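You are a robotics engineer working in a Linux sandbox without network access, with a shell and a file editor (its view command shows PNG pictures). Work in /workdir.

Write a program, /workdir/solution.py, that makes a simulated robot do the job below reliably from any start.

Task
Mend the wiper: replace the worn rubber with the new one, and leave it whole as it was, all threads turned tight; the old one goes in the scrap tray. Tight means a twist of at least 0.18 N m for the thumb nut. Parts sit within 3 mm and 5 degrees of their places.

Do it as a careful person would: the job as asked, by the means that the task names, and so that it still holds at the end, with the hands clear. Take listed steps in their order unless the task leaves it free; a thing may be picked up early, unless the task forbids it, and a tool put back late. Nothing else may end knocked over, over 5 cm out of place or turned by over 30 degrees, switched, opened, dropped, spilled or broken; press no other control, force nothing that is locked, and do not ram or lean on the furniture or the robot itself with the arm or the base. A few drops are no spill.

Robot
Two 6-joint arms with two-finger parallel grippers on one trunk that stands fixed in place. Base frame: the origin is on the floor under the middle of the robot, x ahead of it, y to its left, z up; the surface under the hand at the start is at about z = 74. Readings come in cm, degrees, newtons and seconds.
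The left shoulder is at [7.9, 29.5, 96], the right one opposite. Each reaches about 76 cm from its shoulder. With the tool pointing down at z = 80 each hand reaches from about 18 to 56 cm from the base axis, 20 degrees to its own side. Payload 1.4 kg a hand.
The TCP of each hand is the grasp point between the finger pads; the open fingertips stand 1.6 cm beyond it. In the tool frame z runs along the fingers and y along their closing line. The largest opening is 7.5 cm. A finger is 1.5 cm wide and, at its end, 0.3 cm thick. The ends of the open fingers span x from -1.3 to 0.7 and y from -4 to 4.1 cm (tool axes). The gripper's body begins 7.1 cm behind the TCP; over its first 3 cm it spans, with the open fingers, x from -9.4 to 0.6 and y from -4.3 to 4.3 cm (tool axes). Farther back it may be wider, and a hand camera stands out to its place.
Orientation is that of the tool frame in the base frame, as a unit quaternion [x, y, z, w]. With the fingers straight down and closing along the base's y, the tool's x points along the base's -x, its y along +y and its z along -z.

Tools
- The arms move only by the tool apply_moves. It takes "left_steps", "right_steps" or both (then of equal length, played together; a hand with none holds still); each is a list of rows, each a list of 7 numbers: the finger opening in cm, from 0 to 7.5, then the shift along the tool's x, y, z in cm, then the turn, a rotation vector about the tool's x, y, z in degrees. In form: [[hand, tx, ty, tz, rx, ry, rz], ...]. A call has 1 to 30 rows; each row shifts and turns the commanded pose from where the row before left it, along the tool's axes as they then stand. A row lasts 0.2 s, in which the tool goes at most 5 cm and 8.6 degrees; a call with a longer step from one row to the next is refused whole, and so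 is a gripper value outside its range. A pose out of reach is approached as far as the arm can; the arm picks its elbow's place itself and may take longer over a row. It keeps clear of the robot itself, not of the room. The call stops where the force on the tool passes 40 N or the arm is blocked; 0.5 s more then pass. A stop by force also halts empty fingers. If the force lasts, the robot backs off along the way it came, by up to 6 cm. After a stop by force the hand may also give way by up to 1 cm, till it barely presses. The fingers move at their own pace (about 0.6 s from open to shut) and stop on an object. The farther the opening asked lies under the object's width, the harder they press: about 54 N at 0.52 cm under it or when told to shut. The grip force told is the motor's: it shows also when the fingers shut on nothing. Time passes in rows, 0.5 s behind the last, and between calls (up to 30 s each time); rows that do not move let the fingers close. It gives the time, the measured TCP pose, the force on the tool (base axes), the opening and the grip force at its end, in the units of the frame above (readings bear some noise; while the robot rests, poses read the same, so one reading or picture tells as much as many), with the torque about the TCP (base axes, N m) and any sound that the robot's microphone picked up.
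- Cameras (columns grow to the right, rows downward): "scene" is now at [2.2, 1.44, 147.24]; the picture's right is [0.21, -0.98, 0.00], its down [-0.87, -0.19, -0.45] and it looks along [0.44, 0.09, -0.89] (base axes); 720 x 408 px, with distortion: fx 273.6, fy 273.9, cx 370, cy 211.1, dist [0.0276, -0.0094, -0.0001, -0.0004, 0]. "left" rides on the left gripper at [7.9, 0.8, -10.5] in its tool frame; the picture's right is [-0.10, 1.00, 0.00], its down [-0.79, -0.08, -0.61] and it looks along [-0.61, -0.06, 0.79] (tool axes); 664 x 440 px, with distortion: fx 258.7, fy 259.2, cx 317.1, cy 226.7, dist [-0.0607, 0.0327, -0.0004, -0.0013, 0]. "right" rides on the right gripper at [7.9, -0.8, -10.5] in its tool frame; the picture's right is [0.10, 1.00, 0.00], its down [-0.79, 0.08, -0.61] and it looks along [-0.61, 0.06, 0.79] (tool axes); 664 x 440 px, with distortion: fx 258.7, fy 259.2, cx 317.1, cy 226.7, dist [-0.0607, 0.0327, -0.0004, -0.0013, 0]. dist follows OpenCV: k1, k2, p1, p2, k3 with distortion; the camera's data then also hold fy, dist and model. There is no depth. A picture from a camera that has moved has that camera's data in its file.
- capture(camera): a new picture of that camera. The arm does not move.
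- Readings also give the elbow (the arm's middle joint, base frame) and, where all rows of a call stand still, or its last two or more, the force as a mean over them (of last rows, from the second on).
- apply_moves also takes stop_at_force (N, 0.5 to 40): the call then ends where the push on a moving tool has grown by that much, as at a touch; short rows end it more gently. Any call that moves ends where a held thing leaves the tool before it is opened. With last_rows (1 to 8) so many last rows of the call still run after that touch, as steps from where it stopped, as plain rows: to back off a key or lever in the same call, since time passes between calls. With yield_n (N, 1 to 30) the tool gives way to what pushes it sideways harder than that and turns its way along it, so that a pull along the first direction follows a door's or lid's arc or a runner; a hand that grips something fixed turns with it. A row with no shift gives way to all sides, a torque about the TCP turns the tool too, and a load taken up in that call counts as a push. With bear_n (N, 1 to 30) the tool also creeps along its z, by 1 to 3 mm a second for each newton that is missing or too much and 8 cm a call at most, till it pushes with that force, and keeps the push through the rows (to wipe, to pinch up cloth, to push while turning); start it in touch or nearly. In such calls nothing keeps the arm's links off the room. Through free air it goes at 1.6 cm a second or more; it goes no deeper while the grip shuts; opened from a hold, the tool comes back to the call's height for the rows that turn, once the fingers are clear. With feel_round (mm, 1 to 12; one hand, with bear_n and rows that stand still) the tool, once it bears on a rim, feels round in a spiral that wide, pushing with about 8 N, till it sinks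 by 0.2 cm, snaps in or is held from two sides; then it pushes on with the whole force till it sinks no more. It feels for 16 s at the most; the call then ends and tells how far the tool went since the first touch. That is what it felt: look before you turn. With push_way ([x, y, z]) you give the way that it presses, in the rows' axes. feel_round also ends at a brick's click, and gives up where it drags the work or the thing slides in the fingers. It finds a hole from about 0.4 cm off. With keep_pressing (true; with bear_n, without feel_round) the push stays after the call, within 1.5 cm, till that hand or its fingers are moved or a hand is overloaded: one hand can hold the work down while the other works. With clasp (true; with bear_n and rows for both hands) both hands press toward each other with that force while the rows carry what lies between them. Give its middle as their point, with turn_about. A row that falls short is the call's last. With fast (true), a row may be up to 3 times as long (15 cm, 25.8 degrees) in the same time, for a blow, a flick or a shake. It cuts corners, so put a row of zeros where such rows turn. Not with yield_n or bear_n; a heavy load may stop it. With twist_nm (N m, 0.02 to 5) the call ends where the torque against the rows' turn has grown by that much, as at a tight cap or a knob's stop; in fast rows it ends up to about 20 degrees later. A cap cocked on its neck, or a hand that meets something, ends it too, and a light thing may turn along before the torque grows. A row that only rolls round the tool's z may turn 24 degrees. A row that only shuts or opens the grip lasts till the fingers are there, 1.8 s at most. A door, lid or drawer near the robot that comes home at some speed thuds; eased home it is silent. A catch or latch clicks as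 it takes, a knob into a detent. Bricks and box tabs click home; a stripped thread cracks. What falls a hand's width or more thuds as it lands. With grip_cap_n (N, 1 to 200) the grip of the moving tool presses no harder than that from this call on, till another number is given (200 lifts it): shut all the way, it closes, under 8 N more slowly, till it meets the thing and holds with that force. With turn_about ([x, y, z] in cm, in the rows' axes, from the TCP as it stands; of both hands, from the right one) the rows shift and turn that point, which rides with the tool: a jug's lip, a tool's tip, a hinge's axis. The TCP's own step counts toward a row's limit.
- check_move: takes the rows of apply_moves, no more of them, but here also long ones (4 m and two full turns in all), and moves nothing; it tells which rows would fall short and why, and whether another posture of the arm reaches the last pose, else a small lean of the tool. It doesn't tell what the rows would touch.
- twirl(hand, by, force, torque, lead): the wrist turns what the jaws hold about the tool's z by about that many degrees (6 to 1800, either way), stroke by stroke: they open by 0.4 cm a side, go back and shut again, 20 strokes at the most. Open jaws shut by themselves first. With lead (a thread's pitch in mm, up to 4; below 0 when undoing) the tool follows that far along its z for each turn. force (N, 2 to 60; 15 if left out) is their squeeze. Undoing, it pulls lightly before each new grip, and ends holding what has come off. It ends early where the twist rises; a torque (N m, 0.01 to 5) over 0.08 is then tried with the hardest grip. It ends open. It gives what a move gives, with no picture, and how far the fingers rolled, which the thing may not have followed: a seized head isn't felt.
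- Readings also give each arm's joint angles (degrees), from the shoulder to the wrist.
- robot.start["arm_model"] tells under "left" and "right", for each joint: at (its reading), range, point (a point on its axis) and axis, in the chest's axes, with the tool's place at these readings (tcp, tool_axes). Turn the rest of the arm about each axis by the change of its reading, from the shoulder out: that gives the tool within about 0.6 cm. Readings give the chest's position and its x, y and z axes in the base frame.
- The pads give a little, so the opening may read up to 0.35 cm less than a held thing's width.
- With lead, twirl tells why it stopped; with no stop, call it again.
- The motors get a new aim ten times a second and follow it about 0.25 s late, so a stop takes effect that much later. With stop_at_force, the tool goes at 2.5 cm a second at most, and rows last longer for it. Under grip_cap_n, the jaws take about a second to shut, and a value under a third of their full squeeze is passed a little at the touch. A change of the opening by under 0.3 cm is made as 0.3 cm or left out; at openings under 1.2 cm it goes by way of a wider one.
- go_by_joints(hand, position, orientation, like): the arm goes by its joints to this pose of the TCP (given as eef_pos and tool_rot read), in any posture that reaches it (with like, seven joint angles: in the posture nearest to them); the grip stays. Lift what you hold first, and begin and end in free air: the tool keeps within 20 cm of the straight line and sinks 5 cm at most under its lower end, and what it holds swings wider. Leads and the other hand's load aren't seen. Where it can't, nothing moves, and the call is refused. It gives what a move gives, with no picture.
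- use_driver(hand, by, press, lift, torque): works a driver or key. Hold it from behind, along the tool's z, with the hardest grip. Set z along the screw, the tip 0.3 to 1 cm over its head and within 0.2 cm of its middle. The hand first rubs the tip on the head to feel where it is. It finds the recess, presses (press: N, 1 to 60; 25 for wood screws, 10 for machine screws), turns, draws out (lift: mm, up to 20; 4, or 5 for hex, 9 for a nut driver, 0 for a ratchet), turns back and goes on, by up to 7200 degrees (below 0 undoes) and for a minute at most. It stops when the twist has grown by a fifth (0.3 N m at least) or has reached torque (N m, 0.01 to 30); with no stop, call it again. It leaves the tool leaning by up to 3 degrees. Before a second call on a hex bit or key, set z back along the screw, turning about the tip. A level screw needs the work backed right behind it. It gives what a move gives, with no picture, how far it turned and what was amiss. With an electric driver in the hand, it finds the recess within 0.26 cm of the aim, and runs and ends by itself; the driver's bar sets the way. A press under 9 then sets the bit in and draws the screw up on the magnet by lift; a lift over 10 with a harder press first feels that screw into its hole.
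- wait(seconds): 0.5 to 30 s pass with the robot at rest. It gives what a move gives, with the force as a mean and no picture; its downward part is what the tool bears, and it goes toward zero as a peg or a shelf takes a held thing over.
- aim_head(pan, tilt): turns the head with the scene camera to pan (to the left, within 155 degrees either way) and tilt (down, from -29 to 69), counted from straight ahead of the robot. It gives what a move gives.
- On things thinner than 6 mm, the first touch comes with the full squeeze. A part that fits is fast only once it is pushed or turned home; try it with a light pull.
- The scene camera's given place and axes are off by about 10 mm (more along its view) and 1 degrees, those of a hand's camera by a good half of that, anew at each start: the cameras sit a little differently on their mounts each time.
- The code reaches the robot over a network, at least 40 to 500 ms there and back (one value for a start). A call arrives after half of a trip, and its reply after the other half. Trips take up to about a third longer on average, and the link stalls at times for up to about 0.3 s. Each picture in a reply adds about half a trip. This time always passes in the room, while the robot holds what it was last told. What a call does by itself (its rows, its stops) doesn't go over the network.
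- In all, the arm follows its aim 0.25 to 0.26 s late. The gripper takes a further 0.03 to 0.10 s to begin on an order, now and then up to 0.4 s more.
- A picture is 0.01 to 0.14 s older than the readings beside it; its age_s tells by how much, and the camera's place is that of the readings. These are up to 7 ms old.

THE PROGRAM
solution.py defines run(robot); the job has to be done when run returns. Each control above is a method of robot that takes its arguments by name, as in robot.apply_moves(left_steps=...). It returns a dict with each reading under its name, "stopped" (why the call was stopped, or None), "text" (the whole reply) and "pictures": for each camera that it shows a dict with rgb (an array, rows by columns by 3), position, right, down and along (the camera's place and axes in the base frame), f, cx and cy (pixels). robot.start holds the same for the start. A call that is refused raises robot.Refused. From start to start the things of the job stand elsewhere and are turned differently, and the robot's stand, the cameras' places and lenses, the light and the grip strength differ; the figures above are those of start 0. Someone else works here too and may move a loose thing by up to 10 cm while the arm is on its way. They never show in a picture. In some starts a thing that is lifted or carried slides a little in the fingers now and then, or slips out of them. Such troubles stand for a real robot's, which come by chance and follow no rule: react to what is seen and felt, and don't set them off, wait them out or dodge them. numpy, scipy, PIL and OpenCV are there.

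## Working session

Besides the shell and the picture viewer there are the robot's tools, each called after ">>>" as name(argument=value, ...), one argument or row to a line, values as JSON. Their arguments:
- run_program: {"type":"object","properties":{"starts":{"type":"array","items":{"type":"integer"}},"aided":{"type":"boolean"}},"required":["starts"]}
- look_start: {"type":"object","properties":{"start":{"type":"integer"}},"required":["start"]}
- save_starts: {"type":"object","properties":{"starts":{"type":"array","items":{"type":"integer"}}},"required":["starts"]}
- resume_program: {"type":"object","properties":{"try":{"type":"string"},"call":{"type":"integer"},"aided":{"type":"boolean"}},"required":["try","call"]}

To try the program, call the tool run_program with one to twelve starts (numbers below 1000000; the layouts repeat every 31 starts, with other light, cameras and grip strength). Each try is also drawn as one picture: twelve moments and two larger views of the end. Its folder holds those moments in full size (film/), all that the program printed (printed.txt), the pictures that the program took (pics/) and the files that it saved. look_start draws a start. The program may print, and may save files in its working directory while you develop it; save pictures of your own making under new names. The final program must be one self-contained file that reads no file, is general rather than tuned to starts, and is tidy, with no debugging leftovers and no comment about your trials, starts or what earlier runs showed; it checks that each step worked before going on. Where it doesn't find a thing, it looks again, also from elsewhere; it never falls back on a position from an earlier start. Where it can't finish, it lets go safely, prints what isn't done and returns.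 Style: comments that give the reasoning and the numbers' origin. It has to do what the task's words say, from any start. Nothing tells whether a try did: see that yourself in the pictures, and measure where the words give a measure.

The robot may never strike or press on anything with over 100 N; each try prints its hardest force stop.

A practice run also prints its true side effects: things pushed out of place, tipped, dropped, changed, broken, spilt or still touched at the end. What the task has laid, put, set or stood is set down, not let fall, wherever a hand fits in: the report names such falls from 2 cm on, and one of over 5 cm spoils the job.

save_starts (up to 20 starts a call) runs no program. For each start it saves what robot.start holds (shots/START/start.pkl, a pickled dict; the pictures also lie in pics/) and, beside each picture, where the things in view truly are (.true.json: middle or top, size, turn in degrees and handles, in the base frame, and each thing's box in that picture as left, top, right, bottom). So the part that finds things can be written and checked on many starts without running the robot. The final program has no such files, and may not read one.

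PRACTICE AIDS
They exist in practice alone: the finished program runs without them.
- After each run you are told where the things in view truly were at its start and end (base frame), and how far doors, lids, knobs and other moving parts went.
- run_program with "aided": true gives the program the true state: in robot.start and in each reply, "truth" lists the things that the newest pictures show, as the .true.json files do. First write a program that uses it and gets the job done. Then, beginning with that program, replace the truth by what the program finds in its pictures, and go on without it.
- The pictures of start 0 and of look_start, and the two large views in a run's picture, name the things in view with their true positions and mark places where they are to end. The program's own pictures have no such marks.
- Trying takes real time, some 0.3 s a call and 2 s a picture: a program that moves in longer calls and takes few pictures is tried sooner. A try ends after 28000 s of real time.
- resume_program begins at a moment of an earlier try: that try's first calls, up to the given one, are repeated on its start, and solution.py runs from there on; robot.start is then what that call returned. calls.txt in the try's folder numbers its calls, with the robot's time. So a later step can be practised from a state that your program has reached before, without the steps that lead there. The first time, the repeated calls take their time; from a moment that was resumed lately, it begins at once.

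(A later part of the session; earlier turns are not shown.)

```bash
cd /workdir; cat src/p3_arm.py
```

```text
# ---------------------------------------------------------------------------------------------
# Arms
# ---------------------------------------------------------------------------------------------

JOINTS = [0, 1, 3, 4, 5, 6]      # the third reading belongs to a joint that this arm lacks
ELBOW, ROLL = 2, 5

# The joints as measured on this robot, in degrees of command ahead of the reading.
SAG = np.array([0, -0.17, -0.2, 0, 0, -0.08])               # middle of the friction band
SLIDING = np.array([0.36, 1.3, 0.75, 0.8, 0.6, 0.58])       # lead that keeps a joint going
BREAKAWAY = np.array([0.52, 1.45, 1.05, 0.95, 0.88, 0.8])   # lead that starts it
PULSE_GAIN = np.array([0.55, 1.1, 1.0, 0.8, 0.7, 0.7])      # travel per degree of lead beyond that
LEAST_STEP = np.array([0.06, 0.15, 0.25, 0.1, 0.08, 0.08])  # scatter of the smallest step
STIFFNESS = np.array([1.4, 1.4, 1.4, 0.175, 0.175, 0.175])  # N m per degree
JOINT_SETS = [np.array(s, bool) for s in itertools.product((0, 1), repeat=6) if any(s)]

# The outermost points of a hand in tool axes: the corners of its body, and its camera. They stay
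# ahead of the robot's body, which ends at x = 16 (as check_move tells) and would block the view.
HAND = np.array([*itertools.product((-9.4, 0.6), (-6.3, 6.3), [-7.1]), (9.6, 0, -9.2)])
BODY_FRONT = 17

FINGERTIP = 1.6     # the fingertips stand this far beyond the TCP
HOVER = 0.5         # a landing starts this high, clear of the heights' errors
WIDE_OPEN = 7.5
FULL_GRIP = 200     # the grip cap that lifts the cap


class Arm:
    """One arm, steered in joint space.

    Its joints are soft, stick by a degree or so, and read some degrees off their true angles.
    So the arm keeps a model of itself with these offsets, plans joint angles with it, leads each
    joint by its friction, and turns the result into rows. `pose` is the tool's true pose as far
    as the model knows it.
    """

    def __init__(self, robot, name):
        self.robot, self.name = robot, name
        self.side = 1 if name == "left" else -1
        model, chest = robot.start["arm_model"][name], np.array(robot.start["chest position"])
        self.zero = np.array(model["at"])[JOINTS]
        self.limits = np.array(model["range"])[JOINTS]
        self.points = np.array(model["point"])[JOINTS] + chest
        self.axes = np.array(model["axis"])[JOINTS]
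        self.axes /= np.linalg.norm(self.axes, axis=1)[:, None]
        self.home = frame(Rotation.from_matrix(np.array(model["tool_axes"]).T).as_matrix(),
                          np.array(model["tcp"]) + chest)
        self.base = self.points[0, :2]
        self.hand_length = np.linalg.norm(self.home[:3, 3] - self.points[3])
        self.offsets, self.rise = np.zeros(6), 0.0      # true angles and height over the read ones
        self.read(robot.start)
        self.aim_q, self.aim_pose = self.q, self.chain(self.q)[0]    # what the motors were told
        self.anchored = self.parked = False
        self.load = self.held = None        # the thing carried, and its pose in the tool's frame
        self.opening = WIDE_OPEN
        self.mount = inverse(self.aim_pose) @ View(robot.start["pictures"][name]).camera

    # --- kinematics ---

    def chain(self, q):
        """Tool pose at these joint angles, and its Jacobian (cm and degrees per degree)."""
        T, axes, points = np.eye(4), [], []
        for axis, point, angle in zip(self.axes, self.points, q - self.zero):
            axes.append(T[:3, :3] @ axis)
            points.append(apply(T, point))
            R = rotation(axis * angle)
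            T = T @ frame(R, point - R @ point)
        T = T @ self.home
        linear = np.radians(np.cross(axes, T[:3, 3] - np.array(points)))
        return T, np.vstack([linear.T, np.array(axes).T])

    def fk(self, q):
        return raised(self.chain(q + self.offsets)[0], self.rise)

    def jacobian(self, q):
        return self.chain(q + self.offsets)[1]

    def ik(self, T, q):
        q = np.array(q, float)
        for _ in range(25):
            A, J = self.chain(q + self.offsets)
            error = gap(raised(A, self.rise), T)
            if np.abs(error).max() < 1e-3:
                break
            step = np.linalg.solve(J.T @ J + 1e-5 * np.eye(6), J.T @ error)
            q += step * min(1, 20 / np.abs(step).max())
        return q

    def bearing(self, p):
        return np.degrees(np.arctan2(p[1] - self.base[1], p[0] - self.base[0]))

    def posture(self, T, roll=None):
        """Elbow-up joint angles for a pose with the fingers roughly down."""
        bearing = self.bearing(T[:2, 3])
        if roll is None:
            roll = self.side * wrap(yaw_of(T) - bearing)
        return self.ik(T, [-self.side * bearing, 30, 100, 50, 90, roll])

    def reaches(self, T, elbow=48):
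        """Whether the arm gets to this pose with its elbow bent this much, with room to spare in
        its joints, and clear of the robot's body."""
        q = self.posture(T)
        clear = apply(self.chain(q)[0], HAND)[:, 0].min() > BODY_FRONT
        inside = (q > self.limits[:, 0] + 5).all() and (q < self.limits[:, 1] - 5).all()
        return clear and inside and elbow < q[ELBOW] < 145 and np.abs(gap(self.fk(q), T)).max() < 0.05

    def yaw_at_roll(self, p, roll, pitch=0):
        """The tool's yaw at point p when the last joint stands at `roll`."""
        yaw = self.bearing(p) + self.side * roll
        for _ in range(5):
            yaw += 0.9 * self.side * (roll - self.posture(down(p, yaw, pitch), roll)[ROLL])
        return yaw

    def way(self, q, T, step, swing):
        """Poses from the joint angles q to T that turn the way round which the last joint allows.

        It is the wrist that goes straight, for that keeps the whole way within reach.
        """
        A, change = self.fk(q), self.posture(T) - q
        yaw = self.side * (change[ROLL] - change[0])
        g = gap(A, frame(rotation((0, 0, -yaw)) @ T[:3, :3], T[:3, 3]))
        n = max(1, int(np.ceil(max(np.linalg.norm(g[:3]) / step,
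                                   (abs(yaw) + np.linalg.norm(g[3:])) / swing))))
        poses = []
        for t in np.arange(1, n + 1) / n:
            pose = moved(moved(A, g * t), np.r_[0, 0, 0, 0, 0, yaw * t])
            pose[:2, 3] += self.hand_length * (pose[:2, 2] - (1 - t) * A[:2, 2] - t * T[:2, 2])
            poses.append(pose)
        return poses

    # --- readings and rows ---

    def read(self, reply):
        """Take in a reply. The TCP reads finer than the joints do, so it refines their angles."""
        q = np.array(reply[self.name + "_joint angles"])[JOINTS]
        told = frame(Rotation.from_quat(reply[self.name + "_tool_rot"]).as_matrix(),
                     reply[self.name + "_eef_pos"])
        T, J = self.chain(q)
        weight = np.array([100, 100, 100, 15, 15, 15])      # inverse rounding of the readings
        self.q = q + np.linalg.lstsq(np.vstack([J * weight[:, None], 25 * np.eye(6)]),
                                     np.r_[gap(T, told) * weight, np.zeros(6)], rcond=None)[0]
        self.width = reply[self.name + "_gripper_width"]
        self.twist = reply[self.name + "_moment"][2]
        return reply

    @property
    def pose(self):
        return self.fk(self.q)

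    def play(self, aims, **options):
        """Send joint aims as rows, one aim a row. Returns whether all of them ran."""
        aims = np.array(aims)
        if (aims < self.limits[:, 0]).any() or (aims > self.limits[:, 1]).any():
            raise Stuck(f"the {self.name} arm cannot reach that far")
        for first in range(0, len(aims), 30):
            rows = []
            for q in aims[first:first + 30]:
                # Rows count to 0.01 and add up, so the aim is tracked as rounded.
                step = to_vector(inverse(self.aim_pose) @ self.chain(q)[0]).round(2)
                rows.append([float(self.opening), *step.tolist()])
                self.aim_q, self.aim_pose = q, self.aim_pose @ from_vector(step)
            reply = self.read(self.robot.apply_moves(**{self.name + "_steps": rows}, **options))
            if reply["stopped"] or "out of reach" in reply["text"]:
                self.aim_q, self.aim_pose = self.q, self.chain(self.q)[0]
                self.anchored = False
                if self.load:
                    raise Stuck(f"the {self.name} hand is stopped or has lost the {self.load.name}")
                return False
        return True

    def anchor(self):
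        """After a stop of either arm the motors' aim is only roughly known; a pose in the base
        frame fixes it."""
        q = self.ik(raised(self.pose, 0.5), self.q)
        T = self.chain(q)[0]
        position = T[:3, 3].round(2)
        quaternion = Rotation.from_matrix(T[:3, :3]).as_quat().round(3)
        try:
            self.read(self.robot.go_by_joints(hand=self.name, position=position.tolist(),
                                              orientation=quaternion.tolist()))
        except self.robot.Refused:
            return
        self.aim_q, self.aim_pose = q, frame(Rotation.from_quat(quaternion).as_matrix(), position)
        self.anchored = True

    # --- moves ---

    def ease(self, aims):
        """Play the aims, slowly where the arm is nearly straight: with the elbow under 45 degrees
        the forearm falls behind its reading, by centimetres, if it turns over 10 degrees a second."""
        eased = [self.aim_q]
        for q in aims:
            last = eased[-1]
            most = np.interp(min(q[ELBOW], last[ELBOW]), (38, 55), (2, 14))      # degrees a row
            n = max(1, int(np.ceil(abs(q[ELBOW] - last[ELBOW]) / most)))
            eased += [last + (q - last) * t for t in np.arange(1, n + 1) / n]
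        return self.play(eased[1:], fast=True)

    def move(self, *poses, step=3.0):
        """Through free air by straight lines; good to about a centimetre."""
        aims = [self.aim_q]
        for T in poses:
            for A in self.way(aims[-1], T, step, 4 * step):
                aims.append(self.ik(A, aims[-1]))
        return self.ease(aims[1:])

    def follow(self, poses, press=0.0, rest=True):
        """Along a path with each joint led by its friction; good to 1 or 2 mm.

        `press` is a downward force. It is made of joint torques, because a lower aim would
        also bend the soft wrist sideways.
        """
        q, goal, lead, aims = self.q, self.q, np.zeros(6), []
        for T in poses:
            q = self.ik(T, q)
            going = np.abs(q - goal) > 0.6 * LEAST_STEP
            lead = np.where(going, np.sign(q - goal), lead)
            goal = np.where(going, q, goal)
            torque = -press * np.degrees(self.jacobian(q)[2]) / 100
            aims.append(goal + SAG + lead * SLIDING + torque / STIFFNESS)
        if rest:
            aims += [aims[-1], q + SAG]
        return self.ease(aims)

    def glide(self, T, step=0.4, **options):
        return self.follow(self.way(self.q, T, step, 7.5 * step), **options)

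    def relax(self):
        """Aim where the arm is: it stops pushing, and its links no longer bend."""
        self.play([self.q + SAG], fast=True)

    def open(self, width):
        self.opening = width
        self.play([self.aim_q])

    def grip(self, force=FULL_GRIP):
        self.opening = 0.0
        self.play([self.aim_q], grip_cap_n=force)

    def trim(self, miss, tries=10):
        """Pulse single joints until every entry of miss(q) lies within 1.

        A sticking joint cannot creep, but a short lead beyond its breakaway makes it jump by a
        known amount. Each jump scatters, so as few joints as will do are used.
        """
        breakaway, joints = np.array([BREAKAWAY, BREAKAWAY]), np.arange(6)
        for _ in range(tries):
            q, error = self.q, miss(self.q)
            if np.abs(error).max() < 1:
                return True
            J = np.array([(error - miss(q + d)) / 0.02 for d in 0.02 * np.eye(6)]).T
            leverage, plans = (J ** 2).sum(0), []
            for used in JOINT_SETS:
                A, step = J[:, used], np.zeros(6)
                step[used] = np.linalg.solve(A.T @ A + np.diag(0.02 * leverage[used] + 0.05),
                                             A.T @ error)
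                scatter = (leverage * (LEAST_STEP ** 2 + (0.15 * step) ** 2))[used].sum()
                plans.append((((error - J @ step) ** 2).sum() + scatter, step))
            step = min(plans, key=lambda plan: plan[0])[1]
            sign, size, upward = np.sign(step), np.abs(step), (step > 0).astype(int)
            lead = breakaway[upward, joints] + size + np.minimum(size, 1.5) * (0.9 / PULSE_GAIN - 1)
            self.play([q + SAG + sign * lead] * 2 + [q + SAG + step], fast=True)
            # Friction differs from place to place: learn from how far each joint went.
            went = (self.q - q) * sign
            better = np.clip(0.5 * (0.9 * size - went) / PULSE_GAIN, -0.25, 0.25)
            breakaway[upward, joints] += np.abs(sign) * np.where(went < 0.3 * size,
                                                                 0.15 * BREAKAWAY, better)
        return np.abs(miss(self.q)).max() < 1

    def settle(self, T, within):
        """Bring the tool to T; `within` holds the tolerances of shift and turn in base axes."""
        return self.trim(lambda q: gap(self.fk(q), T) / within)

    def nod(self, dz):
        """Lower or lift the tool by the shoulder alone. The other joints stay stuck as they
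        are, which makes this the arm's one move that repeats to a few tenths of a millimetre."""
        q, step = self.q, np.zeros(6)
        step[1] = dz / self.jacobian(q)[2, 1]
        lead, n = np.sign(step) * SLIDING, int(np.ceil(abs(dz) / 0.2))
        aims = [q + SAG + lead + step * t for t in np.arange(1, n + 1) / n]
        self.play(aims + [aims[-1], q + SAG + step], fast=True)

    def poise(self, held, goal, hover, within):
        """Hover where a nod takes the frame `held` (in the tool's frame) to the pose `goal`."""
        def height(q):
            return (self.fk(q) @ held)[2, 3]

        def miss(q):
            landed, tick = q.copy(), np.array([0, 0.1, 0, 0, 0, 0])
            for _ in range(2):
                z = height(landed)
                landed += tick * (goal[2, 3] - z) / (height(landed + tick) - z)
            error = gap(self.fk(landed) @ held, goal)
            error[2] = goal[2, 3] + hover - height(q)
            return error / within
        return self.trim(miss)

    def land(self, held, goal, within, press=4.0):
        """Nod the frame `held` down on the goal and so far beyond that it presses with this force
        if something is there. Returns the height over the goal at which it came to rest."""
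        self.poise(held, goal, HOVER, within)
        lever = self.jacobian(self.q)[2, 1]
        depth = press * np.degrees(lever) / 100 / STIFFNESS[1] * lever
        self.nod(goal[2, 3] - depth - (self.pose @ held)[2, 3])
        return (self.pose @ held)[2, 3] - goal[2, 3]

    # --- the hand's camera ---

    def picture(self):
        return self.robot.capture(camera=self.name)["pictures"][self.name]

    def look(self):
        view = View(self.picture(), self.pose @ self.mount)
        view.usable &= ~hand_outline(view, self.mount, self.width)
        return view
```

```bash
cd /workdir; cat src/p4_job.py
```

```text
# ---------------------------------------------------------------------------------------------
# Finding, taking and putting things
# ---------------------------------------------------------------------------------------------

CARRY = 4.7         # loads and fingertips travel this high: just over the nuts, the tallest things
ELBOWS = (48, 28)   # the least bend of the elbow: as wished, and if nothing else reaches
TIP = 40            # the most pitch; the hand's body or its camera then is 1.5 cm over the table ...
SWEEP = np.array([[-16, -6.5, 0], [14, 6.5, 0]])    # ... somewhere in this box round the fingertips
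ROOM = 2.0          # the jaws open this much wider than what they are to take

# How far a thing may lie from its guessed pose: shift and turn, in its own axes.
LOOSE = (2, 2, 1.5, 4, 4, 6)            # before the arm has learnt its offsets
FAIR = (1.5, 1.5, 0.5, 1, 1, 5)         # after that
CLOSE = (1, 1, 0.1, 0.3, 0.3, 3)        # flat on the table where the arm has learnt them
TOUCHED = (1, 1, 0.1, 1, 1, 3)          # when its height has been felt
IN_JAWS = (0.5, 0.2, 0.3, 2, 4, 2)
FALLEN = (2, 2, 1.5, 12, 12, 8)
SEEN = 0.55         # share of a shape's edges that a true fit finds; false ones stay under 0.45

# Tolerances (shift and turn) of a grasp that has to be exact, and of one at the end of the reach.
EXACT, ROUGH = (0.15, 0.15, 0.1, 1.2, 1.2, 1.5), (0.4, 0.4, 0.3, 2.5, 2.5, 3)


def grasps(box, low, most_lean=9, most_offset=8):
    """Ways to take a long box across its width, plainest first, as tool poses in its frame.

    The lowest point of the fingers comes to the height `low`. Pitch and an offset along the box
    gain reach at no risk; a lean twists the thing, so it comes last.
    """
    most_offset = min(most_offset, box[1, 0] // 2 * 2)
    ways = itertools.product(np.arange(-most_offset, most_offset + 1, 2), range(-30, 21, 10),
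                             range(-most_lean, most_lean + 1, 3), (0, 180))
    for offset, pitch, lean, yaw in sorted(ways, key=lambda w: abs(w[0]) / 2 + abs(w[1]) / 10 + abs(w[2])):
        lift = np.abs(np.sin(np.radians([pitch, lean]))) @ [0.6, (np.ptp(box[:, 1]) + ROOM) / 2]
        yield down((offset, box.mean(0)[1], low + lift), yaw, pitch, lean) @ shift(z=-FINGERTIP)


class Bench:
    """The two arms and the things on the table."""

    def __init__(self, robot):
        self.robot = robot
        self.arms = self.left, self.right = Arm(robot, "left"), Arm(robot, "right")
        self.worn, self.new = Rubber("worn rubber", "orange", ORANGE), Rubber("new rubber", "green", GREEN)
        self.wiper, self.bar, self.tray = Wiper(self.worn), Bar(), Tray()
        self.board = Thing("board", BOARD, "wood or green")
        self.nuts = {u: Nut() for u in STUDS}
        self.head_error, self.table_edge = np.zeros(3), None
        self.mishaps = 0        # in the step at hand

    def others(self, thing):
        """The other things that lie on the table by themselves."""
        things = [self.wiper, self.tray, self.board, self.new, self.worn, self.bar, *self.nuts.values()]
        return [other for other in things if other is not thing and other.pose is not None]

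    def twins(self, thing):
        """Places of things that look the same as this one."""
        if not isinstance(thing, Nut):
            return []
        return [other.middle for other in self.others(thing) if isinstance(other, Nut)] + \
            [apply(self.wiper.pose, (u, 0, 0)) for u in self.wiper.nuts]

    # --- getting about ---

    def travel(self, arm, goal, low=None):
        """Up until everything is cleared, over, and down; a load hangs `low` under the TCP."""
        if not arm.anchored:
            arm.anchor()
        # Friction lets a plain move sag by a centimetre. A load goes low instead, and exactly.
        height = TABLE + CARRY + (FINGERTIP + 1.5 if low is None else low)
        over = [raised(T, max(0, height - T[2, 3])) for T in (arm.pose, goal)]
        if low is None and np.abs(gap(arm.pose, goal)[[0, 1, 5]] / [2, 2, 15]).max() < 1 and \
                goal[2, 3] < arm.pose[2, 3] - 1:
            arrived = arm.glide(goal, 0.8)      # nearly straight down
        elif low is None:
            arrived = arm.move(*over, goal)
        else:
            arrived = (arm.glide(over[0], 0.8, rest=False)
                       and arm.follow(arm.way(arm.q, over[1], 2.0, 10), rest=False)
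                       and arm.glide(goal, 0.8))
        if not arrived:
            raise Stuck(f"the {arm.name} arm is stopped on its way")

    def park(self, arm):
        """Out to its own side, clear of the other arm and of the head's view."""
        if not arm.parked:
            self.travel(arm, down((26, 34 * arm.side, 93), 15 * arm.side))
            arm.parked = True

    def use(self, arm):
        self.park(self.right if arm is self.left else self.left)
        if arm.parked:
            arm.parked = arm.anchored = False
        return arm

    def nearest_arms(self, p):
        return sorted(self.arms, key=lambda arm: np.linalg.norm(p[:2] - arm.base))

    def viewpoint(self, arm, target, height, swing=0, pitches=(0, -10, -20, -30, -40, 10, 20)):
        """A tool pose with the camera this high over the target, which shows ahead of the fingers."""
        yaw = arm.bearing(target) + swing
        for pitch in pitches:
            back = height * np.tan(np.radians(20 - pitch))
            T = down(apply(lying(target, yaw), (-back, 0, height)), yaw, pitch) @ shift(*-arm.mount[:3, 3])
            if arm.reaches(T):
                return T
        return None

    # --- finding ---

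    def survey(self, *things):
        """Find the things with the head's camera, to within 2 or 3 cm."""
        for arm in self.arms:
            self.park(arm)
        missing = [thing for thing in things if thing.patches]
        for pan in (0, 25, -25):
            if not missing:
                return
            self.robot.aim_head(pan=pan, tilt=62)
            view = View(self.robot.capture(camera="scene")["pictures"]["scene"])
            view.camera = shift(*self.head_error) @ view.camera
            if self.table_edge is None:
                self.table_edge = Plan(view, 0).near_edge()
            for thing in list(missing):
                score, place, yaw = Plan(view, thing.face).search(
                    thing.patches, thing.yaws(0, 180, 6), avoid=self.twins(thing))
                note('survey', thing.name, '%.2f' % score, np.array(place), yaw)
                if score > 0.3:
                    thing.pose = thing.on_table(place, yaw)
                    missing.remove(thing)
        if missing:
            raise Stuck(f"the {missing[0].name} is nowhere to be seen")

    def guesses(self, view, thing):
        """Lists of poses that the thing may have: where it was, then farther and farther off."""
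        last = levelled(thing.pose)
        yield thing.likenesses(thing.pose) if thing.fallen else [last]
        if not thing.patches:
            yield [scan(view, thing.shape, last, 2, 4)]
            yield [scan(view, thing.shape, last, 12, 30)]
            return
        table = thing.laid(last)[2, 3]
        for span, step in ((9, 3), (180, 6)):
            poses = []
            for z in table + np.array([0, 1.5, 3]) if thing.fallen else [last[2, 3]]:
                _, place, yaw = Plan(view, thing.face + z - table).search(
                    thing.patches, thing.yaws(yaw_of(last), span, step), last[:2, 3], self.twins(thing))
                poses += thing.likenesses(lying((*place, z), yaw))
            yield poses

    def sight(self, arm, thing, spread=FAIR, view=None):
        """Look from where the hand is and update the thing's pose. Returns the fit, or None."""
        view, fits, fitter = view or arm.look(), [], Fit if isinstance(thing, Nut) else best_fit
        for guesses in self.guesses(view, thing):
            fits += [fitter(view, thing.shape, guess, FALLEN if thing.fallen else spread) for guess in guesses]
            for fit, twin in itertools.product(fits, self.twins(thing)):
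                if np.linalg.norm(fit.pose[:2, 3] - twin[:2]) < 3.5:
                    fit.share = fit.merit = 0
            fit = max(fits, key=lambda fit: fit.merit)
            if fit.share > 0.75:
                break
        note('sight', thing.name, gap(thing.pose, fit.pose), '%.2f %d' % (fit.share, fit.count))
        if fit.share < SEEN:
            return None
        thing.seen_at(fit.pose, view.camera[:3, 3])
        return fit

    def find(self, arm, thing, spread=FAIR):
        """Go and look at a thing: where it was, then from other sides, then with the head."""
        may_have_tumbled = thing.fallen and isinstance(thing, Nut)
        for again in (False, True):
            if again:
                self.survey(thing)
            for height, swing in ((21, 0), (28, 40), (28, -40)):
                T = self.viewpoint(arm, thing.middle, height, swing)
                if T is not None:
                    self.travel(self.use(arm), T)
                    if self.sight(arm, thing, spread):
                        if may_have_tumbled:
                            self.examine(arm, thing)
                        return
        raise Stuck(f"the {arm.name} hand cannot find the {thing.name}")

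    def examine(self, arm, nut):
        """From high up a nut looks the same either way up; from close by and aslant its neck
        shows. It counts as standing on the table only if two such looks agree."""
        poses = [self.viewpoint(arm, nut.middle, 14, swing, (-20, -30)) for swing in (0, 60, -60, 120, -120)]
        for T in [T for T in poses if T is not None][:2]:
            self.travel(arm, T)
            nut.fallen = True
            self.sight(arm, nut)
            note('examine', nut.axis, nut.fallen)
            if nut.fallen:
                return

    def track_wiper(self, arm, view=None, top=0.0):
        """Follow the small shifts that the work gives the wiper, which lies `top` over the table."""
        self.wiper.pose = raised(self.wiper.laid(self.wiper.pose), top)
        if not self.sight(arm, self.wiper, CLOSE, view):
            raise Stuck(f"the {arm.name} hand has lost sight of the wiper")
        self.wiper.pose = levelled(self.wiper.pose)

    def calibrate(self, arm, poses):
        """Learn the arm's joint offsets: seen from any pose, the wiper has to lie at one place,
        flat on the table."""
        sightings, start = [], self.wiper.laid(self.wiper.pose)
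        x = np.r_[arm.offsets, arm.rise, np.zeros(3)]

        def wiper(x):
            return moved(start, np.r_[x[7:9], 0, 0, 0, x[9]])

        def misfit(x):
            # The wrist's readings are the least sure; the table's height is good to a few mm.
            errors = [weight @ to_vector(inverse(raised(arm.chain(q + x[:6])[0], x[6]) @ seen) @ wiper(x))
                      for q, seen, weight in sightings]
            return np.concatenate(errors + [x[:7] / [1, 1.5, 2, 3, 3, 3, 0.3]])

        for T in poses:
            self.travel(arm, T)
            arm.relax()
            fit = self.sight(arm, self.wiper, LOOSE)
            if fit:
                # Besides the fit's own error, the links bend by some tenths of a mm and a degree.
                spread = fit.covariance + np.diag([0.04, 0.04, 0.04, 0.3, 0.3, 0.15]) ** 2
                sightings.append((arm.q, inverse(arm.pose) @ fit.pose,
                                  np.linalg.cholesky(np.linalg.inv(spread)).T))
                x = least_squares(misfit, x, loss="soft_l1").x
                arm.offsets, arm.rise, self.wiper.pose = x[:6], x[6], wiper(x)
        note('cal', x, np.std([gap(wiper(x), arm.fk(q) @ seen) for q, seen, _ in sightings], 0))
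        if len(sightings) < len(poses) / 2:
            raise Stuck(f"the {arm.name} hand's camera does not make out the wiper")

    def free_place(self, thing, wish, yaw, room, suits=lambda pose: True):
        """The pose nearest to the wish with this much room round it, of those that suit."""
        places = list(itertools.product(np.arange(22, 43), wish[1] + np.arange(-14, 15)))
        poses = [thing.on_table(p, yaw) for p in places]
        free = np.minimum(clearance(thing.box, poses, self.others(thing)),
                          [apply(pose, thing.corners)[:, 0].min() - self.table_edge for pose in poses])
        cost = np.linalg.norm(np.array(places) - wish, axis=1) + 10 * np.maximum(0, room - free)
        for k in np.argsort(cost):
            if free[k] > 0.5 and suits(poses[k]):
                return poses[k]
        raise Stuck(f"there is no room for the {thing.name}")

    # --- taking and putting ---

    def take(self, arm, thing, grasp, box, within, force=FULL_GRIP, touch=False, spread=FAIR):
        """Close the jaws on this box of a thing, with two looks at it on the way down."""
        width = np.ptp(box[:, 1])
        arm.opening = width + ROOM
        self.travel(self.use(arm), raised(thing.pose @ grasp, 6))
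        seen = self.sight(arm, thing, spread)
        if seen:
            self.travel(arm, raised(thing.pose @ grasp, 2))
            before, seen = thing.middle, self.sight(arm, thing, spread)
        if not seen or np.linalg.norm(thing.middle - before) > 1.5:
            raise Stuck(f"the {thing.name} is no longer where it was")
        arm.glide(raised(thing.pose @ grasp, HOVER * touch))
        if touch:
            self.touch_down(arm, thing, grasp, within)
        else:
            arm.settle(thing.pose @ grasp, within)
        arm.grip(force)
        note('took', thing.name, arm.width, gap(thing.pose @ grasp, arm.pose))
        if abs(arm.width - width) > 0.45:
            raise Stuck(f"the {arm.name} hand has missed the {thing.name}")
        arm.held = inverse(arm.pose) @ thing.pose

    def touch_down(self, arm, thing, grasp, within):
        """Land the open fingertips beside the thing. That tells its height, and with the height
        known one picture tells its place; if that is off, land anew."""
        for again in range(3):
            if again:
                arm.nod(HOVER)
            thing.pose = raised(thing.pose, arm.land(np.eye(4), thing.pose @ grasp, within))
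            if not self.sight(arm, thing, TOUCHED):
                thing.fallen = True
                raise Stuck(f"the fingers have not come down beside the {thing.name}")
            note('touch', gap(arm.pose, thing.pose @ grasp))
            if (np.abs(gap(arm.pose, thing.pose @ grasp)[:2]) < 0.1 + np.array(within[:2])).all():
                return

    def let_go(self, arm):
        arm.load = arm.held = None
        arm.relax()
        if not arm.opening:
            arm.open(min(arm.width + 1.4, WIDE_OPEN))
        if arm.pose[2, 3] < TABLE + 8:
            arm.glide(raised(arm.pose, 3.0), 0.8)

    def check_load(self, arm):
        """See how the load sits in the fingers now, for it may have slid. Returns the view."""
        view, shape = arm.look(), arm.load.gripped(arm.width)
        if arm.width < arm.load.width - 0.9:
            raise Stuck(f"the {arm.load.name} has slipped out")
        fits = [Fit(view, shape, arm.pose @ arm.held, IN_JAWS)]
        if fits[0].share < 0.75:
            fits += [Fit(view, shape, arm.pose @ shift(x, 0, z) @ turn(y=pitch) @ arm.held, IN_JAWS)
                     for x, z, pitch in itertools.product((-0.8, 0, 0.8), (0, 0.5), (-10, 0, 10))]
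        fit = max(fits, key=lambda fit: fit.merit * (1.2 if fit is fits[0] else 1))
        note('load', arm.load.name, to_vector(inverse(arm.pose @ arm.held) @ fit.pose), '%.2f %d' % (fit.share, fit.count))
        if fit.share > SEEN:
            arm.held = inverse(arm.pose) @ fit.pose
        view.hide(arm.pose @ arm.held, arm.load.box)
        return view

    def lift(self, arm, thing, height):
        """Lift what the jaws have closed on, which now is the arm's load."""
        arm.load, thing.pose, thing.fallen = thing, None, False
        arm.glide(raised(arm.pose, height))
        return self.check_load(arm)

    def carry(self, arm, pose):
        low = arm.pose[2, 3] - apply(arm.pose @ arm.held, arm.load.corners)[:, 2].min()
        self.travel(arm, pose @ inverse(arm.held), low)

    def holds_well(self, arm, pose, grasp, elbow=ELBOWS[0]):
        return arm.reaches(pose @ grasp, elbow) and arm.reaches(raised(pose @ grasp, 6), elbow)

    def reachable(self, arm, places):
        """The first of the places that the arm can bring its load to."""
        for elbow, place in itertools.product((*ELBOWS, ELBOWS[1] - 8), places):
            if self.holds_well(arm, place, inverse(arm.held), elbow):
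                return place
        raise Stuck(f"there is no place within reach for the {arm.load.name}")

    def put(self, arm, places):
        """Set the load down at one of the places. Aiming 4 mm too deep presses with about 3 N."""
        thing, place = arm.load, self.reachable(arm, places)
        self.carry(arm, raised(place, 1.0))
        self.check_load(arm)
        arm.glide(raised(place @ inverse(arm.held), -0.4), rest=False)
        pose = arm.pose @ arm.held
        note('put', thing.name, gap(place, pose))
        thing.pose, thing.fallen = lying((*pose[:2, 3], place[2, 3]), yaw_of(pose)), thing.tumbled
        self.let_go(arm)

    def resting_places(self, arm, thing):
        """Free places on the arm's own side from which it can take a strip as it is to be fitted."""
        return [self.free_place(thing, (32, 27 * arm.side), -90 + turned, 2.5,
                                lambda pose: self.holds_well(arm, pose, thing.fitting_grasp(arm)))
                for turned in (0, 30 * arm.side, -30 * arm.side)]

    def nut_places(self, arm, nut):
        """Where to put down a held nut. A tumbled one goes where the hand has room to tip."""
        if not nut.tumbled:
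            p = self.free_place(nut, (28, 17 * arm.side), 0, 3.5)[:3, 3]
            return [lying(p, arm.bearing(p) + swing - yaw_of(arm.held)) for swing in (0, 45, -45)]
        yaw, pitch = 90 * arm.side, nut.righting_pitch(arm.held)
        p = self.free_place(Thing("tipped hand", SWEEP, None), (32, 30 * arm.side), yaw, 2.0)[:3, 3]
        poses = [down(p, yaw, np.clip(pitch, -most, most)) @ arm.held for most in (TIP, 20)]
        return [shift(*[p[0], p[1], nut.lying_height(T)] - apply(T, NUT_MIDDLE)) @ T for T in poses]

    def lay_aside(self, arm):
        places = self.nut_places if isinstance(arm.load, Nut) else self.resting_places
        self.put(arm, places(arm, arm.load))

    def one_of(self, choices, lack):
        """The best of the choices; after mishaps a later one, so as not to repeat them."""
        best = list(itertools.islice(choices, self.mishaps + 1))
        if not best:
            raise Stuck(lack)
        return best[-1]

    def choose_grasp(self, arm, pose, choices, places):
        """A grasp with which the arm reaches a thing at this pose and at one of the places."""
        return self.one_of((grasp for here, there, grasp in itertools.product(ELBOWS, ELBOWS, choices)
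                            if self.holds_well(arm, pose, grasp, here)
                            and any(self.holds_well(arm, place, grasp, there) for place in places)),
                           f"the {arm.name} arm does not reach far enough")

    def pick_up_for(self, arm, thing, places):
        """Take a loose thing in whichever way lets the arm bring it to one of the places."""
        grasp = self.choose_grasp(arm, thing.pose, grasps(thing.box, thing.box[0, 2] + 0.2 * thing.fallen), places)
        note('stage', to_vector(grasp))
        self.take(arm, thing, grasp, thing.box, ROUGH, touch=not thing.fallen)
        self.lift(arm, thing, 1.5)

    def pick_up_stray_nut(self, arm, nut):
        """Take a nut across its head, wherever and however it lies.

        A tumbled nut is righted by tipping the hand one way to take it and the other way to put
        it down. Each time that turns it by up to 80 degrees: from upside down on to its edge,
        and from there upright. Beside the wiper the jaws had best close along its side.
        """
        beside = abs(apply(inverse(self.wiper.pose), nut.middle)[0]) < WHOLE[1, 0]
        best_yaw = yaw_of(self.wiper.pose) + 90 * beside - yaw_of(nut.pose)
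        yaws = best_yaw + np.arange(0, 360, 30) if abs(nut.axis[2]) > 0.94 else \
            np.degrees(np.arctan2(nut.axis[1], nut.axis[0])) + np.array([0, 180])
        ranked = []
        for yaw, pitch in itertools.product(yaws, range(-TIP, TIP + 1, 10)):
            grasp = down((0, 0, NUT_HEAD[0]), yaw, pitch) @ shift(z=-FINGERTIP)
            roomy = clearance(SWEEP, [nut.pose @ turn(z=yaw)], self.others(nut))[0] > 0
            left = max(0, abs(nut.righting_pitch(inverse(grasp))) - TIP) if roomy else 180
            if roomy or abs(pitch) <= 20:
                ranked.append((3 * left + abs(pitch) + 30 * abs(np.sin(np.radians(yaw - best_yaw))), grasp))
        grasp = self.one_of((grasp for _, grasp in sorted(ranked, key=lambda entry: entry[0])
                             if self.holds_well(arm, nut.pose, grasp, ELBOWS[1])),
                            f"the {arm.name} nut lies out of reach")
        note('stray', nut.axis, nut.pose[:3, 3], to_vector(nut.pose @ grasp), nut.righting_pitch(inverse(grasp)))
        truth('thumb')
        self.take(arm, nut, grasp, NUT, ROUGH)
        self.lift(arm, nut, 1.5)

    def sweep_out(self, arm, nut):
        """The fingers cannot get round a nut that has fallen into the gap between bar and grip, so
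        they push it out at the nearer end. With a pitch of -20 their wedge fits into that gap."""
        x = apply(inverse(self.wiper.pose), nut.middle)[0]
        way, middle = np.copysign(1, x), (BAR[1, 1] + GRIP[0, 1]) / 2
        yaw = self.one_of((yaw for yaw in (0, 180) if arm.reaches(
            self.wiper.pose @ down((x, middle, 3), yaw + 90, -20), ELBOWS[1])), "the nut lies out of reach")
        begin, end = (down((u, middle, 1.4), yaw + 90, -20) @ shift(z=-FINGERTIP) for u in (x - 3 * way, 13 * way))
        arm.opening = 0.0
        self.travel(arm, raised(self.wiper.pose @ begin, 4))
        self.track_wiper(arm)
        arm.glide(self.wiper.pose @ begin)
        arm.glide(self.wiper.pose @ end)
        nut.pose = self.wiper.pose @ shift(15 * way, middle)
        self.let_go(arm)

    def pick_up(self, arm, thing):
        """Take a loose thing as it is to be fitted. If it lies too far off or askew for that,
        first lay it down near the hand."""
        fitting = thing.fitting_grasp(arm)
        for _ in range(5):
            self.find(arm, thing)
            if isinstance(thing, Nut) and not thing.fallen:
                thing.pose = thing.pose @ turn(z=arm.bearing(thing.middle) - yaw_of(thing.pose))
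            elif isinstance(thing, Bar) and not self.holds_well(arm, thing.pose, fitting):
                thing.pose = thing.reversed(thing.pose)
            crowded = isinstance(thing, Nut) and clearance(NUT, [thing.pose], [self.wiper])[0] < 1.5
            if not (thing.fallen or crowded) and self.holds_well(arm, thing.pose, fitting):
                self.take(arm, thing, fitting, thing.box, EXACT, touch=True)
                self.lift(arm, thing, 1.5)
                return
            if isinstance(thing, Nut) and self.wiper.has_in_gap(thing):
                self.sweep_out(arm, thing)
                thing.fallen = True
                continue
            if isinstance(thing, Nut):
                self.pick_up_stray_nut(arm, thing)
            else:
                self.pick_up_for(arm, thing, self.resting_places(arm, thing))
            self.lay_aside(arm)
            thing.fallen = isinstance(thing, Nut)       # till it is seen to be upright
        raise Stuck(f"the {thing.name} does not come to lie within reach")

    def free_hands(self):
        """After a mishap: set down what is still held, and note where a lost thing has fallen."""
        for arm in self.arms:
            if arm.load and arm.width > arm.load.width - 0.9:
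                try:
                    self.lay_aside(arm)
                except (Stuck, self.robot.Refused):
                    pass
            if arm.load:
                note('DROPPED', arm.load.name, arm.width, (arm.pose @ arm.held)[:3, 3])
                arm.load.pose, arm.load.fallen = arm.load.laid(arm.pose @ arm.held), True
            if not arm.parked:
                self.let_go(arm)
```

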